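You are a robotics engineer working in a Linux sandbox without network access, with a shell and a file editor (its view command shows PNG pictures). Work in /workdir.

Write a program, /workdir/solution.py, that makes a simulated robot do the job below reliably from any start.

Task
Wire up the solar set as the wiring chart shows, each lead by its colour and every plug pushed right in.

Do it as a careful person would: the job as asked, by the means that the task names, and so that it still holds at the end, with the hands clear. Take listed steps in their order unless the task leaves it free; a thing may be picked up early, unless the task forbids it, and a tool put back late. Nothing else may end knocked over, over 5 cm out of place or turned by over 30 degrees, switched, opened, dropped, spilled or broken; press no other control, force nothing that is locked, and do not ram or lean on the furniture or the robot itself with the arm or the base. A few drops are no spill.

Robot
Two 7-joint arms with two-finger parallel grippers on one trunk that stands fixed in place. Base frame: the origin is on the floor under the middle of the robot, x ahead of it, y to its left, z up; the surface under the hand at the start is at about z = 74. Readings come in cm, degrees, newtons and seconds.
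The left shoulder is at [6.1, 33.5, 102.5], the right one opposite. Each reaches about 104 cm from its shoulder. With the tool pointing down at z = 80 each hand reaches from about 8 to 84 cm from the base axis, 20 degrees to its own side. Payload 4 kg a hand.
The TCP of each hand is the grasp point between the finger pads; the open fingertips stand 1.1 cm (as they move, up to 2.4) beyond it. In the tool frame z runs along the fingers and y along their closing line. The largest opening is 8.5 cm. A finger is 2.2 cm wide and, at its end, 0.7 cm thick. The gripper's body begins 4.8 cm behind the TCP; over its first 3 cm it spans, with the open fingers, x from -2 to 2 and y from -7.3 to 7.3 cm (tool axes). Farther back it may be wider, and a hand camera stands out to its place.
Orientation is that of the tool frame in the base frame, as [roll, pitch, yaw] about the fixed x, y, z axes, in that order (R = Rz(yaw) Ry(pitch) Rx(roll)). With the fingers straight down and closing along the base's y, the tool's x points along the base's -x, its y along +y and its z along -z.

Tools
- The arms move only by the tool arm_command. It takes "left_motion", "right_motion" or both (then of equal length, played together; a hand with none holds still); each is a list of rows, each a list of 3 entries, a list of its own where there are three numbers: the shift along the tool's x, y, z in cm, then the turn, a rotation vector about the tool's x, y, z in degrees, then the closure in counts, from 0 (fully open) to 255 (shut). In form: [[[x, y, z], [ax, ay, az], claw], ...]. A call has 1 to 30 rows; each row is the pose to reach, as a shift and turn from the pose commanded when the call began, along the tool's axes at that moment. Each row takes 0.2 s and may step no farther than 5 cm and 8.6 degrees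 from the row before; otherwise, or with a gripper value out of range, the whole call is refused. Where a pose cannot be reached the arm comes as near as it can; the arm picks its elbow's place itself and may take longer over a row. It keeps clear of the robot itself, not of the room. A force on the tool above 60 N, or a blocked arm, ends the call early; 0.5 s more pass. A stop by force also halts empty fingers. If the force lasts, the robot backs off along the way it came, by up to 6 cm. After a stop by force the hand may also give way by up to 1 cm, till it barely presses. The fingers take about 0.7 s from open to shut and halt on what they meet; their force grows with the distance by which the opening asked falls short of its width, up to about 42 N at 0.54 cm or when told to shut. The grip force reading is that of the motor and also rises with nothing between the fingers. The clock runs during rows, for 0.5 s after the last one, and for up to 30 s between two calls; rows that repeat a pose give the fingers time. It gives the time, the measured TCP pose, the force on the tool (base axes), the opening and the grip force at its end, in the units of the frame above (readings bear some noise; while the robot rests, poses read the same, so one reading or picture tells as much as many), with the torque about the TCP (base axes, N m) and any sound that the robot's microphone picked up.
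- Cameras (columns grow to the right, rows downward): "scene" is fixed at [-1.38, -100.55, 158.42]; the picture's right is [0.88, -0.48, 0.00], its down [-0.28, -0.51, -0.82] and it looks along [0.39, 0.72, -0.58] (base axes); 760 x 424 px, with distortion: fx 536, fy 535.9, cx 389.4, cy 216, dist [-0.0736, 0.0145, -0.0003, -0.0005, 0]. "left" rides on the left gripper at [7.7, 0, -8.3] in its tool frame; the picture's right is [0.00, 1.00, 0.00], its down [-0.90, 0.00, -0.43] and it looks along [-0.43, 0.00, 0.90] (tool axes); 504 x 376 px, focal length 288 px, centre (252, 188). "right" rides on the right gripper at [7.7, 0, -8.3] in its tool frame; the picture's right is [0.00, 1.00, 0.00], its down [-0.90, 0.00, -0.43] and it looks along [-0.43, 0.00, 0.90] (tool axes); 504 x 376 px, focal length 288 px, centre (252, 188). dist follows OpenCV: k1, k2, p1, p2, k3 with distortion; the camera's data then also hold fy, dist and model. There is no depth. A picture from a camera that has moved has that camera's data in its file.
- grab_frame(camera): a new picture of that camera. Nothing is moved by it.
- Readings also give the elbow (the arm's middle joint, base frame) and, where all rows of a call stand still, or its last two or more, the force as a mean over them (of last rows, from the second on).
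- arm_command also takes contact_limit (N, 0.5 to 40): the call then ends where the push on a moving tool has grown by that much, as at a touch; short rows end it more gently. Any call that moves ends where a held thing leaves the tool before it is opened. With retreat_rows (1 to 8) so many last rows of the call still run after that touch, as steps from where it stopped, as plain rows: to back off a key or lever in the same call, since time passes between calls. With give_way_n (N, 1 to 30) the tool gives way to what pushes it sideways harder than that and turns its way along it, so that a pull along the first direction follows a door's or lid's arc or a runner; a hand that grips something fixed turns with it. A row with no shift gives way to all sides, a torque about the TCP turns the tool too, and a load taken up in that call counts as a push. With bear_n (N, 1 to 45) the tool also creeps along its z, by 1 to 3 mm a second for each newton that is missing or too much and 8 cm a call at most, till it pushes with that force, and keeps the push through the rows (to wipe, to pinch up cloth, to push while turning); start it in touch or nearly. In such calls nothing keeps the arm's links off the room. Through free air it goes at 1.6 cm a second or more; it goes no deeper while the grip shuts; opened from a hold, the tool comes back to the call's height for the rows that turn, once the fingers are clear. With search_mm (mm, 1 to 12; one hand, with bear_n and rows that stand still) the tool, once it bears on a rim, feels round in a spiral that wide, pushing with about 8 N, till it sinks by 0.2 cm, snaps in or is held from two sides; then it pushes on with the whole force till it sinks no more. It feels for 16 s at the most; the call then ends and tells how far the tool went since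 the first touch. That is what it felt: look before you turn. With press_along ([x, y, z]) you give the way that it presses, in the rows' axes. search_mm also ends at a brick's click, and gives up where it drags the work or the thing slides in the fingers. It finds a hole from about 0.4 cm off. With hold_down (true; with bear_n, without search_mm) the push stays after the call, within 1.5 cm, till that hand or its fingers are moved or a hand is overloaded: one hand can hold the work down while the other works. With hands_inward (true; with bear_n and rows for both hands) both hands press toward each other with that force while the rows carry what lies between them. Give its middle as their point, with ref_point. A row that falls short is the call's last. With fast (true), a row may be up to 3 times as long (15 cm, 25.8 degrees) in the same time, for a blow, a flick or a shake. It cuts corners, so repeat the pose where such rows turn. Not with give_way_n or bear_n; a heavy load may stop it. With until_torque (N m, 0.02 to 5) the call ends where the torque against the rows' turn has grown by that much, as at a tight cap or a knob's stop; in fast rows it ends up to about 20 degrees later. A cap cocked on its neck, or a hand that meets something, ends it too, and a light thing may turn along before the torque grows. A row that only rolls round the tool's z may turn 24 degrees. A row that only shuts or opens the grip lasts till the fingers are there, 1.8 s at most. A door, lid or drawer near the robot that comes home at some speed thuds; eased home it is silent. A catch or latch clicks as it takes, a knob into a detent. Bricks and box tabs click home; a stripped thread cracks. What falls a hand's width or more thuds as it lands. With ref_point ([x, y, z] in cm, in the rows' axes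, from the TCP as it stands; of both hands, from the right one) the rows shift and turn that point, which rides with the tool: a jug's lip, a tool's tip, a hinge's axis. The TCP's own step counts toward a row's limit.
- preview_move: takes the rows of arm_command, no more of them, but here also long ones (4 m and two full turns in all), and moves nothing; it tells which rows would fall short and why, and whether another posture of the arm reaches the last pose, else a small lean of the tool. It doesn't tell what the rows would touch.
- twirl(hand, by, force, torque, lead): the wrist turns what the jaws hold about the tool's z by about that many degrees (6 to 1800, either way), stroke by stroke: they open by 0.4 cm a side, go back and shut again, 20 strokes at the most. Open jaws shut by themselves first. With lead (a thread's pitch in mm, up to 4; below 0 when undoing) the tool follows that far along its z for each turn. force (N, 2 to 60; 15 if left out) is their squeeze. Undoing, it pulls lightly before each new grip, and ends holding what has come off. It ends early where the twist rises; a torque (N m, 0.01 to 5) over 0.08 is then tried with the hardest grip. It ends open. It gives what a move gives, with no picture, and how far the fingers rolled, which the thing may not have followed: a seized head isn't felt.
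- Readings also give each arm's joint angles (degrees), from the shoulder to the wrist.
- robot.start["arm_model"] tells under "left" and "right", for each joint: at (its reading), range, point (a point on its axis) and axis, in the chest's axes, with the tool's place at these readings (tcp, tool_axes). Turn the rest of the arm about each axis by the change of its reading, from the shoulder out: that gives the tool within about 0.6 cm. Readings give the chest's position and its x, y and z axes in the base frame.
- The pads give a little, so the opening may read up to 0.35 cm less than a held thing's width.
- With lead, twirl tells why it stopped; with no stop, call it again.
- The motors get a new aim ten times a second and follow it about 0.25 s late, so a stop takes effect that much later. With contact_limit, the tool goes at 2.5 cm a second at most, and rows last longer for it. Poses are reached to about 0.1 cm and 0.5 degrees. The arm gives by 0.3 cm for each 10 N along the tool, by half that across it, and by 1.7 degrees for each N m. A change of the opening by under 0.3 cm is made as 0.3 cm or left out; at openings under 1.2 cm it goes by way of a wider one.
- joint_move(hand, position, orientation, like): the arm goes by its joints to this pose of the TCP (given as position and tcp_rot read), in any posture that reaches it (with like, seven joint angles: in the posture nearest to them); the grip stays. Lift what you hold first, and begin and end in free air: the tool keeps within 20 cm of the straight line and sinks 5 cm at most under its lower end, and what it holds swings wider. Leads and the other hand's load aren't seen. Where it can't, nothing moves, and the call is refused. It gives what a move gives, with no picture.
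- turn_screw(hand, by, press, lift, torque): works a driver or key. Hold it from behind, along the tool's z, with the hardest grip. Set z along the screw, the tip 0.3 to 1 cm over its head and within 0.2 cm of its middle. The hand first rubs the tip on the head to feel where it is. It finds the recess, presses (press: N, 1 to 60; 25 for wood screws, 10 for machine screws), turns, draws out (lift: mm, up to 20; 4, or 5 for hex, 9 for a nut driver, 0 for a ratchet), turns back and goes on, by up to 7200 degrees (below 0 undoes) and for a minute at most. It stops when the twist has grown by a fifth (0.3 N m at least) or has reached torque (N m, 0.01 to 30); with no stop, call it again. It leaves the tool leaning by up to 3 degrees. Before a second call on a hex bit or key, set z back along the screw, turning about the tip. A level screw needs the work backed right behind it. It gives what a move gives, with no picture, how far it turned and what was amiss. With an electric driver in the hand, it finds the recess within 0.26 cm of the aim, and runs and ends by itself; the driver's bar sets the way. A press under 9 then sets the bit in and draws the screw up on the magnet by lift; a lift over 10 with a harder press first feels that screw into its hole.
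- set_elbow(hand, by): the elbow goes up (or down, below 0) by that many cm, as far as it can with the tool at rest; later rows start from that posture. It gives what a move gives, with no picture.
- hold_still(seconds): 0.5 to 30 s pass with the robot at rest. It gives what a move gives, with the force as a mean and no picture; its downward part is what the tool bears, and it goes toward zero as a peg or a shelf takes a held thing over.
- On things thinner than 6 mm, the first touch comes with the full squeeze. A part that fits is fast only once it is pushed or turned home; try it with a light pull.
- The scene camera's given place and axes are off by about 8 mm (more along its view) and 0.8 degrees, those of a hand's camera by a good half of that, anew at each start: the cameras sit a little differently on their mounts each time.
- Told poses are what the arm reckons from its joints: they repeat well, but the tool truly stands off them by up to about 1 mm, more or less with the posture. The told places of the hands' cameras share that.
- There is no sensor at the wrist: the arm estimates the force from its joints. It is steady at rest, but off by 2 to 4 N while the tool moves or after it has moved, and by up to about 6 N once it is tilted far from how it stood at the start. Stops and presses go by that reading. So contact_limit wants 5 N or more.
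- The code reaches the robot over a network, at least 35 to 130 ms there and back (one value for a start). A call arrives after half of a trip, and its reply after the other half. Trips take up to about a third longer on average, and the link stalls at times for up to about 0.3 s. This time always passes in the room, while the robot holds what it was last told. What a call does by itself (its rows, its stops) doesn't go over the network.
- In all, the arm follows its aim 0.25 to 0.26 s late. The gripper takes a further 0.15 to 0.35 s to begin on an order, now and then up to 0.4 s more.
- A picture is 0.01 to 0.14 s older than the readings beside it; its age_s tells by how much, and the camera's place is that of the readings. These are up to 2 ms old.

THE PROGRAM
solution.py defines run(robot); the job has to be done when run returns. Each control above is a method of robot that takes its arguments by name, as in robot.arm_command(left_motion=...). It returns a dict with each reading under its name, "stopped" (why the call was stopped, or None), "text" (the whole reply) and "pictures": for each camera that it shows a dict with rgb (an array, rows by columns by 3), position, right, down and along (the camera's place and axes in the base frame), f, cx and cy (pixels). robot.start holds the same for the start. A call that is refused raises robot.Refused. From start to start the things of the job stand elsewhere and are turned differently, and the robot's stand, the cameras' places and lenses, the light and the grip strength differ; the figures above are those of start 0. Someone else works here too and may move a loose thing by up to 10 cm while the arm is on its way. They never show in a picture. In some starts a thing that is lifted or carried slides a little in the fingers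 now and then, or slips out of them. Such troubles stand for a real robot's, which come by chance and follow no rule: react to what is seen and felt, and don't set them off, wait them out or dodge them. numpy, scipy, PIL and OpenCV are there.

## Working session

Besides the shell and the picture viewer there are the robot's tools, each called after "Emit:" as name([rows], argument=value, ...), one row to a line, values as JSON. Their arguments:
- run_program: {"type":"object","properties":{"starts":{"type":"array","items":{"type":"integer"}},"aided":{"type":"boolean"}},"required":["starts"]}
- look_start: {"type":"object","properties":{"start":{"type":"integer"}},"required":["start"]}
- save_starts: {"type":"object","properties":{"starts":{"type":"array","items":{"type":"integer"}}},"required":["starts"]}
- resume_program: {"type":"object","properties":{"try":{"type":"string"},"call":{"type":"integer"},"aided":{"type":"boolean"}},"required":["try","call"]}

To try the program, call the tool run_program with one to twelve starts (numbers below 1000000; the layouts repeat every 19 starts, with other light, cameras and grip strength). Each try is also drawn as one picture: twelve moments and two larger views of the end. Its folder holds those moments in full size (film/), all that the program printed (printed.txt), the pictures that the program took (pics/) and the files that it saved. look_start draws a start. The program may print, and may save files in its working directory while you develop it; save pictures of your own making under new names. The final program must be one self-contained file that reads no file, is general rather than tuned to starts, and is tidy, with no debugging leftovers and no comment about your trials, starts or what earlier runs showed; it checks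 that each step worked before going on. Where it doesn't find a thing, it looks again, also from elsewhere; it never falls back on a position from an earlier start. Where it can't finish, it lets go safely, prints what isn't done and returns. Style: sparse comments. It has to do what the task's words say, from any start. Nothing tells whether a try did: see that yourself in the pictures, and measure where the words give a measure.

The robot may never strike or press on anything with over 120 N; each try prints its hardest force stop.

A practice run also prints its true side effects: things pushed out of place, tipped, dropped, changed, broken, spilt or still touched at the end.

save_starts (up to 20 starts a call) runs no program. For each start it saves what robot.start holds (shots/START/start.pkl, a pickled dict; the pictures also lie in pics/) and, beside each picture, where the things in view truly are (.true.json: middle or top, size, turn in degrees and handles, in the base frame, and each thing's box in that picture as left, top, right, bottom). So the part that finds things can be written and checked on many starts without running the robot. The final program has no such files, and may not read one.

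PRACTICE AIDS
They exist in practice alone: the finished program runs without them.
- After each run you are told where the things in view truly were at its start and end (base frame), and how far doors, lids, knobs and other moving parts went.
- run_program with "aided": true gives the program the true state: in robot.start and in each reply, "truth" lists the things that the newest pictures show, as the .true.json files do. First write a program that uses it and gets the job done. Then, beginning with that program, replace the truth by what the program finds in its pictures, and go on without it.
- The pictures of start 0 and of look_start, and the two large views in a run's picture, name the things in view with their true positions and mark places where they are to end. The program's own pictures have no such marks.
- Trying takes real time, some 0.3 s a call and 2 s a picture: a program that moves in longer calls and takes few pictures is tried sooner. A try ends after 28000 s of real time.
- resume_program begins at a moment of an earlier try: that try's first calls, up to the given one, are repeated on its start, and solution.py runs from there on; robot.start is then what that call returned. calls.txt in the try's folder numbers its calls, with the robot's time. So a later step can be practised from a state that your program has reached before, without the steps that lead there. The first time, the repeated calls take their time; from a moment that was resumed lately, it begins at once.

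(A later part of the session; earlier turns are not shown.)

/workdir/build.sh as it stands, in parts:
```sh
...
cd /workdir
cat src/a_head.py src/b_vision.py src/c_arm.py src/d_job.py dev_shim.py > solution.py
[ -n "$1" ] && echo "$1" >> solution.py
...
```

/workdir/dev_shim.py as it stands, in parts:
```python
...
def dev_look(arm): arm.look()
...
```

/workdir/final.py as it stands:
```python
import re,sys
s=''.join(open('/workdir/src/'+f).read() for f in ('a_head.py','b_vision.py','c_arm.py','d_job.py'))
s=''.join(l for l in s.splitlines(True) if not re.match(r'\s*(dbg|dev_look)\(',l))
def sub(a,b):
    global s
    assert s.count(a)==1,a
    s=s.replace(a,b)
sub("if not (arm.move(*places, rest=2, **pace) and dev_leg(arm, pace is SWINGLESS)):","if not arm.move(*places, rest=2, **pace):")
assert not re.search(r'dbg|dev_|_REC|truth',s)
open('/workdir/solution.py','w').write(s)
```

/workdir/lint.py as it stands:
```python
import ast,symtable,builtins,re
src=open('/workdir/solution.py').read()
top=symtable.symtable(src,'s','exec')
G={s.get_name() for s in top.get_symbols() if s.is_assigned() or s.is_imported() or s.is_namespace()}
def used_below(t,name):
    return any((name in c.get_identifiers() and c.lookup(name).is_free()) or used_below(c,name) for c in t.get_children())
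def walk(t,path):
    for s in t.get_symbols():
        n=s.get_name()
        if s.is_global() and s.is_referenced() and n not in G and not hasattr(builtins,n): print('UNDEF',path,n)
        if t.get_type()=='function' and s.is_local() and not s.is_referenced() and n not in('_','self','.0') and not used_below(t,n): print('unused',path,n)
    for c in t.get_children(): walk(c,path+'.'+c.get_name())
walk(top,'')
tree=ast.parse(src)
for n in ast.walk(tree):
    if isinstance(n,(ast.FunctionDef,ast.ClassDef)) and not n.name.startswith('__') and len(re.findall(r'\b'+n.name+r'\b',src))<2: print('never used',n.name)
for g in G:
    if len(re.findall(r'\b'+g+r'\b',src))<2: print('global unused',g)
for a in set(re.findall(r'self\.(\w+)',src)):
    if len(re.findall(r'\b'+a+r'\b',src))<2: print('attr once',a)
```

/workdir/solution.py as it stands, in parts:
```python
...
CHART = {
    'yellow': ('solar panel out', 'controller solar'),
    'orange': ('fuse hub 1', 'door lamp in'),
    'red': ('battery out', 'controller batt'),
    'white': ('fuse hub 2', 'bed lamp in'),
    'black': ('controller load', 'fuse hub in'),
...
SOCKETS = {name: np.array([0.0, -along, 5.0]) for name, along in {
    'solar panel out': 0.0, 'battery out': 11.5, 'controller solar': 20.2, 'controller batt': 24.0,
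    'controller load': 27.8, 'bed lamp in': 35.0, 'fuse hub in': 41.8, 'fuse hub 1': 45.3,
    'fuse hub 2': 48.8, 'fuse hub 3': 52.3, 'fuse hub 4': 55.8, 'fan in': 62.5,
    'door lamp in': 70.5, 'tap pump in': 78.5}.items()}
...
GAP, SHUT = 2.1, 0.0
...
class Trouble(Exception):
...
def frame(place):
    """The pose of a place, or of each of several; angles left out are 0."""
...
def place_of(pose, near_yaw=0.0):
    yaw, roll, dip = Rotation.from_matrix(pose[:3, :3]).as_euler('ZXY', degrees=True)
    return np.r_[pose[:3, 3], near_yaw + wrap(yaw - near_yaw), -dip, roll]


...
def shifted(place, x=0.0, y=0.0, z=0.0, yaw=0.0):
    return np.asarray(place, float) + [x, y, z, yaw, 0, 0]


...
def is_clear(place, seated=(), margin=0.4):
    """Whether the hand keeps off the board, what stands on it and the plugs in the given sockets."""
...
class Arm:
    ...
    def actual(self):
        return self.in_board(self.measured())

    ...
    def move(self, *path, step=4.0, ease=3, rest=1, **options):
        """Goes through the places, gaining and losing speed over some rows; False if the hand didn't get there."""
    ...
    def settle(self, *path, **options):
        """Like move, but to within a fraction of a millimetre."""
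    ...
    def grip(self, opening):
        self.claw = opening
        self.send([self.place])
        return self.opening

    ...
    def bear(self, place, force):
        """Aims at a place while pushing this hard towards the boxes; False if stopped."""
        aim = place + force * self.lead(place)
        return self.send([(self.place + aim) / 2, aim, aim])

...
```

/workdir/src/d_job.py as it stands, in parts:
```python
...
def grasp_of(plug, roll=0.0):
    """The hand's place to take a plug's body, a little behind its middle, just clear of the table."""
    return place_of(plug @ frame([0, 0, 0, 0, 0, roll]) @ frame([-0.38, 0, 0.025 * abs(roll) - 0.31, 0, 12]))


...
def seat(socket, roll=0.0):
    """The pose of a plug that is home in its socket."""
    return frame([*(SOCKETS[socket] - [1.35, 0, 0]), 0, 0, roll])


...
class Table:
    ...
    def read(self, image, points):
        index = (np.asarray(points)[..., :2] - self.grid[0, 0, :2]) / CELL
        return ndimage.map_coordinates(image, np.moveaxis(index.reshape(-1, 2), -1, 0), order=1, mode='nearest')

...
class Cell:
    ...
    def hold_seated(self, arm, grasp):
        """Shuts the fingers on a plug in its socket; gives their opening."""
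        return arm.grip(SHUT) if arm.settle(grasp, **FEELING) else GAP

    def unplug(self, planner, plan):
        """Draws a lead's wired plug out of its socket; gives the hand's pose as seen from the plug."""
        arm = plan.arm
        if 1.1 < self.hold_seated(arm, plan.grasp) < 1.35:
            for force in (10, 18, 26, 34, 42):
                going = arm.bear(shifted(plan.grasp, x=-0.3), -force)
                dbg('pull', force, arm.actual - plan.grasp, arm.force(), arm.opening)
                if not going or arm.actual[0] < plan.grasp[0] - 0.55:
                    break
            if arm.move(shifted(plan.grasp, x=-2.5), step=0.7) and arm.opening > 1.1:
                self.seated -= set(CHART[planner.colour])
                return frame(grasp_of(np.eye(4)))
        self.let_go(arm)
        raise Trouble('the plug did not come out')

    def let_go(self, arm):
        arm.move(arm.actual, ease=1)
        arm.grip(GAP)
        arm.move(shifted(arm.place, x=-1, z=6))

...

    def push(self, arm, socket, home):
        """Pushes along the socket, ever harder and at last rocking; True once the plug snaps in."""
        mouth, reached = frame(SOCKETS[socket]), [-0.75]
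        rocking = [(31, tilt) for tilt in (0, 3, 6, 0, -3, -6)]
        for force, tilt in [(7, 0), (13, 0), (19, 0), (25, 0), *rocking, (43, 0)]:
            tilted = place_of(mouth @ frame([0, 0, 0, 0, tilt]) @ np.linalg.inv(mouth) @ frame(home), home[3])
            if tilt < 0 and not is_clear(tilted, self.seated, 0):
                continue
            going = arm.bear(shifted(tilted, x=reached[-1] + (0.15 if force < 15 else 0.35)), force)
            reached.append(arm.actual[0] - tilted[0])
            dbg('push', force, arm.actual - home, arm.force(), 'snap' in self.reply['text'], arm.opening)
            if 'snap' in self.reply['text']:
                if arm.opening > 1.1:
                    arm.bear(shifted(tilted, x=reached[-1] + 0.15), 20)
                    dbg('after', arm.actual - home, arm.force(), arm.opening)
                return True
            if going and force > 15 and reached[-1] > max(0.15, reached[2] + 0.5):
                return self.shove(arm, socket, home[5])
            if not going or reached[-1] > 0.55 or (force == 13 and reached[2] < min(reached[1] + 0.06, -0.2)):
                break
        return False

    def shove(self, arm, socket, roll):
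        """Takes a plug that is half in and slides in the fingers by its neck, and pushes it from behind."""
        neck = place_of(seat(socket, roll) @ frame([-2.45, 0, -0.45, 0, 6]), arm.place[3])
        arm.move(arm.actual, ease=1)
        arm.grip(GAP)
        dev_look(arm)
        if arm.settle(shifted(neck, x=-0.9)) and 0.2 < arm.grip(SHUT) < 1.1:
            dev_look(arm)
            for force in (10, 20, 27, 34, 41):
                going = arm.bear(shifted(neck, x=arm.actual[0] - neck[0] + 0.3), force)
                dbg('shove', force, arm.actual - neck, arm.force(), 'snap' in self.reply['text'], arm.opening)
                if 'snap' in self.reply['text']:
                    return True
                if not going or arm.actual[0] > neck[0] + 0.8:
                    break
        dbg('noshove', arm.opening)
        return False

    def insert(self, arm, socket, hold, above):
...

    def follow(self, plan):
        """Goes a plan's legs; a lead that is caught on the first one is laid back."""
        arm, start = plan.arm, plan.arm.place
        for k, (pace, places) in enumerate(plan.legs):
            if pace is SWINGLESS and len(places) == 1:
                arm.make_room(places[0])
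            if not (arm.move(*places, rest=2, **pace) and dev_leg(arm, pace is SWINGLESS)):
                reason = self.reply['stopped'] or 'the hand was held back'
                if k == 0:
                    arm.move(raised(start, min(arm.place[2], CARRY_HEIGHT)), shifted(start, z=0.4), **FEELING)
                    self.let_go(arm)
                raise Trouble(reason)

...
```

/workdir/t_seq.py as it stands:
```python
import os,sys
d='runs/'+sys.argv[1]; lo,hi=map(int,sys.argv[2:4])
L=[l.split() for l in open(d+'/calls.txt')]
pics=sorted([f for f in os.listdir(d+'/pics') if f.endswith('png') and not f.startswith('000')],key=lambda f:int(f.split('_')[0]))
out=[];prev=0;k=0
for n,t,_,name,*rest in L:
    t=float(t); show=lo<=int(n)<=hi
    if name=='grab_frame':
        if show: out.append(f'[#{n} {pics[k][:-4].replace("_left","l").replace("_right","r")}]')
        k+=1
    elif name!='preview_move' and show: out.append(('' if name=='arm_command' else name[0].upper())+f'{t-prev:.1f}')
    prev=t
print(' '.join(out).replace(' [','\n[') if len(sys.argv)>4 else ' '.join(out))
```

```bash
cd /workdir && python3 t_seq.py 035_start316 300 480 | cut -c1-1500; python3 t_seq.py 035_start321 420 540 | cut -c1-1200
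```

```text
1.6 3.7 [#303 344r] 2.9 1.5 [#309 351r] 1.8 [#312 354r] 2.1 2.0 1.4 1.1 1.0 1.6 1.5 2.8 [#322 364r] 3.4 1.5 [#328 370r] 1.7 [#331 373r] 2.1 2.0 1.4 2.0 2.3 1.8 1.0 1.2 1.5 3.4 [#343 386r] 4.4 4.1 [#348 391r] 4.4 4.2 [#352 396r] 4.4 4.2 [#357 401r] 4.3 4.2 [#361 405r] 3.6 1.6 [#367 411r] 1.8 [#370 414r] 2.1 2.0 1.4 1.1 5.6 5.3 0.9 1.2 1.6 3.5 [#382 427r] 4.3 4.4 [#387 432r] 1.7 [#390 435r] 3.3 [#393 438r] 3.4 1.6 [#399 445r] 1.8 [#402 448r] 2.1 2.1 1.3 1.4 8.1 7.8 3.4 1.0 1.1 1.6 3.9 [#415 462r] 4.2 [#419 466r] 1.8 [#422 469r] 2.1 2.2 1.4 4.8 18.5 S2.1 3.8 5.6 2.3 1.4 1.2 1.1 1.2 1.2 1.0 1.3 1.5 3.2 [#442 490r] 3.9 [#446 494r] 1.8 [#449 497r] 2.0 2.4 1.4 1.3 4.9 7.2 2.4 1.4 1.1 1.2 1.2 1.2 0.9 1.6 1.6 3.0 [#467 516r] 3.7 3.4 3.3 [#473 522r] 1.8 [#476 525r] 2.1 2.2 1.4 1.3
[#420 468r] 1.8 [#423 471r] 2.1 2.2 1.4 5.0 6.8 2.5 1.4 1.2 1.2 1.3 1.2 1.0 1.1 1.6 4.2 [#440 489r] 4.4 3.7 1.6 [#448 497l] 1.8 [#451 500l] 2.2 2.1 1.4 1.4 5.6 5.0 1.0 2.3 1.6 3.6 [#463 513l] 3.0 4.4 4.0 [#470 520r] 1.8 [#473 523r] 2.2 2.2 1.4 1.9 4.9 12.5 4.4 16.4 7.0 5.4 2.5 1.2 1.2 1.3 1.2 1.0 1.3 1.6 2.8 J6.6 3.1 [#496 548r] 3.8 [#500 552r] 1.8 [#503 555r] 3.8 [#506 558r] 3.8 1.6 [#512 564r] 1.9 [#515 567r] 2.3 2.1 1.5 1.4 8.3 2.4 1.0 1.3 1.6 3.2 [#527 580r] 2.9 [#531 584r] 1.9 [#534 587r] 2.1 2.3 1.2 4.9 7.9 2.4
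```

```bash
cd /workdir && python3 - <<'E'
p='src/d_job.py'; s=open(p).read()
a=s.index('    def unplug(self'); b=s.index('    def let_go(self')
s=s[:a]+'''    def draw_out(self, arm, grasp):
        """Pulls at the held plug, ever harder; True if it comes out of its socket."""
        for force in (10, 18, 26, 34, 42):
            going = arm.bear(shifted(grasp, x=-0.3), -force)
            dbg('pull', force, arm.actual - grasp, arm.force(), arm.opening)
            if not going or arm.actual[0] < grasp[0] - 0.55:
                break
        return arm.move(shifted(grasp, x=-2.5), step=0.7) and arm.opening > 1.1

    def unplug(self, planner, plan):
        """Draws a lead's wired plug out of its socket; gives the hand's pose as seen from the plug."""
        arm = plan.arm
        if 1.1 < self.hold_seated(arm, plan.grasp) < 1.35 and self.draw_out(arm, plan.grasp):
            self.seated -= set(CHART[planner.colour])
            return frame(grasp_of(np.eye(4)))
        self.let_go(arm)
        raise Trouble('the plug did not come out')

    def release(self, arm):
        arm.move(arm.actual, ease=1)
        arm.grip(GAP)

'''+s[b:]
old='''    def let_go(self, arm):
        arm.move(arm.actual, ease=1)
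        arm.grip(GAP)
'''
assert old in s
s=s.replace(old,'''    def let_go(self, arm):
        self.release(arm)
''')
a=s.index('    def push(self'); b=s.index('    def follow(self')
s=s[:a]+'''    def push(self, arm, socket, home):
        """Pushes along the socket, ever harder and at last rocking; the plug ends 'home', 'stuck' or 'outside'."""
        mouth, reached = frame(SOCKETS[socket]), [-0.75]
        rocking = [(31, tilt) for tilt in (0, 3, 6, 0, -3, -6)]
        for force, tilt in [(7, 0), (13, 0), (19, 0), (25, 0), *rocking, (43, 0)]:
            tilted = place_of(mouth @ frame([0, 0, 0, 0, tilt]) @ np.linalg.inv(mouth) @ frame(home), home[3])
            if tilt < 0 and not is_clear(tilted, self.seated, 0):
                continue
            going = arm.bear(shifted(tilted, x=reached[-1] + (0.15 if force < 15 else 0.35)), force)
            reached.append(arm.actual[0] - tilted[0])
            dbg('push', force, arm.actual - home, arm.force(), 'snap' in self.reply['text'], arm.opening)
            if 'snap' in self.reply['text']:
                if arm.opening > 1.1:
                    arm.bear(shifted(tilted, x=reached[-1] + 0.15), 20)
                    dbg('after', arm.actual - home, arm.force(), arm.opening)
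                return 'home'
            if force == 13 and reached[2] < min(reached[1] + 0.06, -0.2):
                return 'outside'
            if not going or reached[-1] > 0.55 or (force > 15 and reached[-1] > max(0.15, reached[2] + 0.5)):
                break
        return 'stuck' if reached[-1] > -0.6 and (arm.force()[0] < -10 or arm.opening < 1.1) else 'outside'

    def shove(self, arm, socket, home):
        """Takes a plug that is half in by its neck and pushes it from behind; True if it ends fast in the socket."""
        neck = place_of(seat(socket, home[5]) @ frame([-2.45, 0, -1.1, 0, 6]), home[3])
        self.release(arm)
        dev_look(arm)
        if 0.2 < self.hold_seated(arm, shifted(neck, x=-0.9)) < 1.1:
            dev_look(arm)
            rocking = itertools.product((28, 37), (0, 0.3, -0.3))
            for force, rise in [(10, 0), (20, 0), *rocking, (46, 0)]:
                going = arm.bear(shifted(neck, x=arm.actual[0] - neck[0] + 0.3, z=rise), force)
                dbg('shove', force, arm.actual - neck, arm.force(), 'snap' in self.reply['text'], arm.opening)
                if 'snap' in self.reply['text']:
                    return True
                if not going or arm.actual[0] > neck[0] + 0.8:
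                    break
        dbg('noshove', arm.opening)
        self.release(arm)
        body = shifted(home, x=-0.3, z=-0.35)
        return 1.1 < self.hold_seated(arm, body) < 1.35 and not self.draw_out(arm, body)

    def insert(self, arm, socket, hold, above):
        home = place_of(seat(socket, above[5]) @ hold, above[3])
        if not arm.settle(shifted(home, x=-4, z=4), shifted(home, x=-2.7, z=0.3), shifted(home, x=-1.7)):
            return False
        dev_look(arm)
        state = self.push(arm, socket, home)
        for rise in (-0.4, 0.4):
            if state == 'outside' and arm.opening > 1.1 and arm.actual[0] < home[0] + 0.55:
                arm.move(arm.actual, shifted(home, x=-1.9), step=1)
                if arm.settle(shifted(home, x=-1.7, z=rise)):
                    state = self.push(arm, socket, shifted(home, z=rise))
        if state == 'home' or (state == 'stuck' and self.shove(arm, socket, home)):
            self.let_go(arm)
            self.seated.add(socket)
            return True
        arm.move(arm.actual, shifted(arm.actual, x=-3), step=1)
        return False

'''+s[b:]
open(p,'w').write(s)
E
./res.sh "('036_start330',185,22),('036_start318',412,22)"; tail -1 solution.py; sed -n 183,187p runs/036_start330/calls.txt
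```

```text
1377 solution.py
RESUME=[('036_start330',185,22),('036_start318',412,22)]
183 320.9 s arm_command
184 322.1 s arm_command
185 323.2 s arm_command
186 324.1 s arm_command
187 325.3 s arm_command
```

Emit:
resume_program(try="runs/036_start318", call=412, aided=true)

```text
start 318: the program ran to its end; ended at 830 s after 22 calls; force stops 0; side effects: none; picture: runs/037_start318/film.png
truly, at the start (base frame, cm): yellow lead middle [63.5, 8.7, 74.2]; yellow plug middle [58.5, 19.7, 74.6], turned 35.0 degrees; yellow plug middle [62.2, 21.9, 74.6], turned -155.0 degrees; red lead middle [47.0, -18.2, 74.3]; red plug middle [51.0, -5.7, 74.6], turned -102.0 degrees; red plug middle [54.5, -7.8, 74.6], turned 126.0 degrees; black lead middle [58.3, -42.5, 74.3]; black plug middle [57.8, -29.5, 74.6], turned 155.0 degrees; black plug middle [61.9, -30.0, 74.6], turned 11.0 degrees; white lead middle [46.4, -5.4, 74.3]; white plug middle [42.4, 6.7, 74.6], turned -165.0 degrees; white plug middle [45.9, 7.6, 74.6], turned -171.0 degrees; blue lead middle [54.9, 21.4, 74.3]; blue plug middle [55.5, 34.3, 74.6], turned 162.0 degrees; blue plug middle [59.6, 33.5, 74.6], turned 80.0 degrees; orange lead middle [62.4, -18.1, 74.3]
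truly, at the end (base frame, cm): yellow lead middle [54.2, 22.0, 76.3]; yellow plug middle [65.6, 31.0, 79.0], turned -87.0 degrees; yellow plug middle [65.6, 10.8, 79.0], turned -54.0 degrees; red lead middle [54.1, 10.8, 76.7]; red plug middle [65.6, 7.0, 79.0], turned -89.0 degrees; red plug middle [65.6, 19.5, 79.0], turned -70.0 degrees; black lead middle [53.5, -2.7, 76.5]; black plug middle [65.5, 3.2, 78.9], turned 77.0 degrees; black plug middle [65.5, -10.8, 79.1], turned -120.0 degrees; white lead middle [53.6, -9.9, 76.7]; white plug middle [65.6, -17.8, 79.0], turned 97.0 degrees; white plug middle [65.5, -4.0, 79.0], turned 80.0 degrees; blue lead middle [54.9, 21.4, 74.3]; blue plug middle [55.5, 34.3, 74.6], turned 157.0 degrees; blue plug middle [59.6, 33.4, 74.6], turned -1.0 degrees; orange lead middle [59.8, -24.8, 76.1]
Setback with the yellow lead: the plug does not lie free.
wall 54 s, cpu 20 s
[412] push 25 [ 0.66 -0.1 0.32 -0.83 0.56 0.19] [-18.5 2.6 0.93] False 1.15
[419] shove 10 [-0.91 0.05 -0.05 -0.44 -0.35 0.13] [-13.7 -0.4 1.32] False 0.55
[420] shove 20 [-0.8 0.03 -0.08 -0.32 -0.15 -0.08] [-21.1 2.11 0.63] False 0.55
[421] shove 28 [-0.54 -0.02 0.06 -0.56 -0.04 0.22] [-26.5 2.01 0.54] True 0.6
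[427] find green -81.3 [-18.6 -80.5 -85.8 0.84]
[427] PLUG
[431] plan 26.58 right [-19. -80. -86. 0.] [ -1.73 -78.56] [ -8. -79. 0. -12.] tap pump in
```

Emit:
resume_program(try="runs/036_start330", call=185, aided=true)

```text
start 330: the program ran to its end; ended at 358 s after 22 calls; force stops 0; side effects: none; picture: runs/038_start330/film.png
truly, at the start (base frame, cm): yellow lead middle [56.4, 13.4, 74.3]; yellow plug middle [52.1, 25.7, 74.6], turned 16.0 degrees; yellow plug middle [56.2, 26.4, 74.6], turned -179.0 degrees; red lead middle [48.7, -5.9, 74.3]; red plug middle [50.8, 6.4, 74.6], turned 145.0 degrees; red plug middle [53.8, 6.3, 74.6], turned -7.0 degrees; black lead middle [57.5, -39.5, 74.3]; black plug middle [57.1, -26.5, 74.6], turned 158.0 degrees; black plug middle [61.2, -27.2, 74.6], turned 173.0 degrees; white lead middle [40.6, -0.5, 74.4]; white plug middle [40.3, 12.0, 74.6], turned -30.0 degrees; white plug middle [44.7, 11.6, 74.6], turned 163.0 degrees; blue lead middle [60.8, 26.5, 74.3]; blue plug middle [54.9, 38.0, 74.6], turned -169.0 degrees; blue plug middle [58.8, 39.3, 74.6], turned 111.0 degrees; orange lead middle [52.9, -12.3, 74.3]
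truly, at the end (base frame, cm): yellow lead middle [54.6, 26.4, 77.0]; yellow plug middle [65.6, 15.8, 79.0], turned -72.0 degrees; yellow plug middle [65.6, 36.0, 79.0], turned 90.0 degrees; red lead middle [51.3, 14.4, 75.7]; red plug middle [65.6, 24.5, 79.0], turned 92.0 degrees; red plug middle [51.9, -5.2, 74.6], turned 0.0 degrees; black lead middle [57.5, -39.5, 74.3]; black plug middle [57.1, -26.5, 74.6], turned 158.0 degrees; black plug middle [61.2, -27.2, 74.6], turned 173.0 degrees; white lead middle [40.5, -0.5, 74.4]; white plug middle [40.3, 12.0, 74.6], turned -85.0 degrees; white plug middle [44.9, 11.4, 74.6], turned -28.0 degrees; blue lead middle [60.7, 26.5, 74.3]; blue plug middle [54.8, 38.0, 74.6], turned 37.0 degrees; blue plug middle [58.8, 39.3, 74.6], turned 111.0 degrees; orange lead middle [60.8, -21.5, 77.5]
wall 41 s, cpu 9 s
[185] push 25 [ 0.16 0.02 0.09 -0.2 -0.11 -0.06] [-21.1 3.5 -0.31] False 1.19
[192] shove 10 [-0.9 -0.01 -0.08 0.02 -0.18 0.13] [-14.9 2.5 1.19] False 0.59
[193] shove 20 [-0.89 -0.03 -0.13 -0.29 -0.18 0.03] [-23.9 1.8 0.89] False 0.59
[194] shove 28 [-0.74 -0.06 -0.11 -0.61 -0.08 -0.16] [-28.5 1.6 -0.11] False 0.63
[195] shove 28 [-0.28 -0. 0.24 -0.32 0.32 -0.26] [-23.9 4.6 -2.11] True 0.66
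[201] find red -40.5 [-15. -41. -89.5 0.83]
[201] PLUG
[205] plan 27.05 left [-15. -41. 271. 0.] [ -1.73 -24. ] [ -8. -24. 0. 0.] controller batt
```

```bash
cd /workdir && cp final_v8.py solution.py
```

```text
(no output)
```

```bash
cd /workdir && python3 final.py && python3 -m py_compile solution.py && python3 lint.py | grep -v '^unused'; awk 'length>122' solution.py | wc -l; wc solution.py; cp solution.py final_v9.py; rm -rf src_v9; cp -r src src_v9; diff final_v8.py final_v9.py
```

```text
never used run
global unused run
0
 1311  8263 67800 solution.py
1111a1112,1119
>     def draw_out(self, arm, grasp):
>         """Pulls at the held plug, ever harder; True if it comes out of its socket."""
>         for force in (10, 18, 26, 34, 42):
>             going = arm.bear(shifted(grasp, x=-0.3), -force)
>             if not going or arm.actual[0] < grasp[0] - 0.55:
>                 break
>         return arm.move(shifted(grasp, x=-2.5), step=0.7) and arm.opening > 1.1
> 
1115,1122c1123,1125
<         if 1.1 < self.hold_seated(arm, plan.grasp) < 1.35:
<             for force in (10, 18, 26, 34, 42):
<                 going = arm.bear(shifted(plan.grasp, x=-0.3), -force)
<                 if not going or arm.actual[0] < plan.grasp[0] - 0.55:
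<                     break
<             if arm.move(shifted(plan.grasp, x=-2.5), step=0.7) and arm.opening > 1.1:
<                 self.seated -= set(CHART[planner.colour])
<                 return frame(grasp_of(np.eye(4)))
---
>         if 1.1 < self.hold_seated(arm, plan.grasp) < 1.35 and self.draw_out(arm, plan.grasp):
>             self.seated -= set(CHART[planner.colour])
>             return frame(grasp_of(np.eye(4)))
1126c1129
<     def let_go(self, arm):
---
>     def release(self, arm):
1128a1132,1134
> 
>     def let_go(self, arm):
>         self.release(arm)
1145c1151
<         """Pushes along the socket, ever harder and at last rocking; True once the plug snaps in."""
---
>         """Pushes along the socket, ever harder and at last rocking; the plug ends 'home', 'stuck' or 'outside'."""
1157,1160c1163,1166
<                 return True
<             if going and force > 15 and reached[-1] > max(0.15, reached[2] + 0.5):
<                 return self.shove(arm, socket, home[5])
<             if not going or reached[-1] > 0.55 or (force == 13 and reached[2] < min(reached[1] + 0.06, -0.2)):
---
>                 return 'home'
>             if force == 13 and reached[2] < min(reached[1] + 0.06, -0.2):
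>                 return 'outside'
>             if not going or reached[-1] > 0.55 or (force > 15 and reached[-1] > max(0.15, reached[2] + 0.5)):
1162c1168
<         return False
---
>         return 'stuck' if reached[-1] > -0.6 and (arm.force()[0] < -10 or arm.opening < 1.1) else 'outside'
1164,1171c1170,1177
<     def shove(self, arm, socket, roll):
<         """Takes a plug that is half in and slides in the fingers by its neck, and pushes it from behind."""
<         neck = place_of(seat(socket, roll) @ frame([-2.45, 0, -0.45, 0, 6]), arm.place[3])
<         arm.move(arm.actual, ease=1)
<         arm.grip(GAP)
<         if arm.settle(shifted(neck, x=-0.9)) and 0.2 < arm.grip(SHUT) < 1.1:
<             for force in (10, 20, 27, 34, 41):
<                 going = arm.bear(shifted(neck, x=arm.actual[0] - neck[0] + 0.3), force)
---
>     def shove(self, arm, socket, home):
>         """Takes a plug that is half in by its neck and pushes it from behind; True if it ends fast in the socket."""
>         neck = place_of(seat(socket, home[5]) @ frame([-2.45, 0, -1.1, 0, 6]), home[3])
>         self.release(arm)
>         if 0.2 < self.hold_seated(arm, shifted(neck, x=-0.9)) < 1.1:
>             rocking = itertools.product((28, 37), (0, 0.3, -0.3))
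>             for force, rise in [(10, 0), (20, 0), *rocking, (46, 0)]:
>                 going = arm.bear(shifted(neck, x=arm.actual[0] - neck[0] + 0.3, z=rise), force)
1176c1182,1184
<         return False
---
>         self.release(arm)
>         body = shifted(home, x=-0.3, z=-0.35)
>         return 1.1 < self.hold_seated(arm, body) < 1.35 and not self.draw_out(arm, body)
1182c1190
<         snapped = self.push(arm, socket, home)
---
>         state = self.push(arm, socket, home)
1184c1192
<             if not snapped and arm.opening > 1.1 and arm.actual[0] < home[0] + 0.55:
---
>             if state == 'outside' and arm.opening > 1.1 and arm.actual[0] < home[0] + 0.55:
1186,1187c1194,1196
<                 snapped = arm.settle(shifted(home, x=-1.7, z=rise)) and self.push(arm, socket, shifted(home, z=rise))
<         if snapped:
---
>                 if arm.settle(shifted(home, x=-1.7, z=rise)):
>                     state = self.push(arm, socket, shifted(home, z=rise))
>         if state == 'home' or (state == 'stuck' and self.shove(arm, socket, home)):
1190,1192c1199,1201
<         else:
<             arm.move(arm.actual, shifted(arm.actual, x=-3), step=1)
<         return snapped
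---
>             return True
>         arm.move(arm.actual, shifted(arm.actual, x=-3), step=1)
>         return False
```

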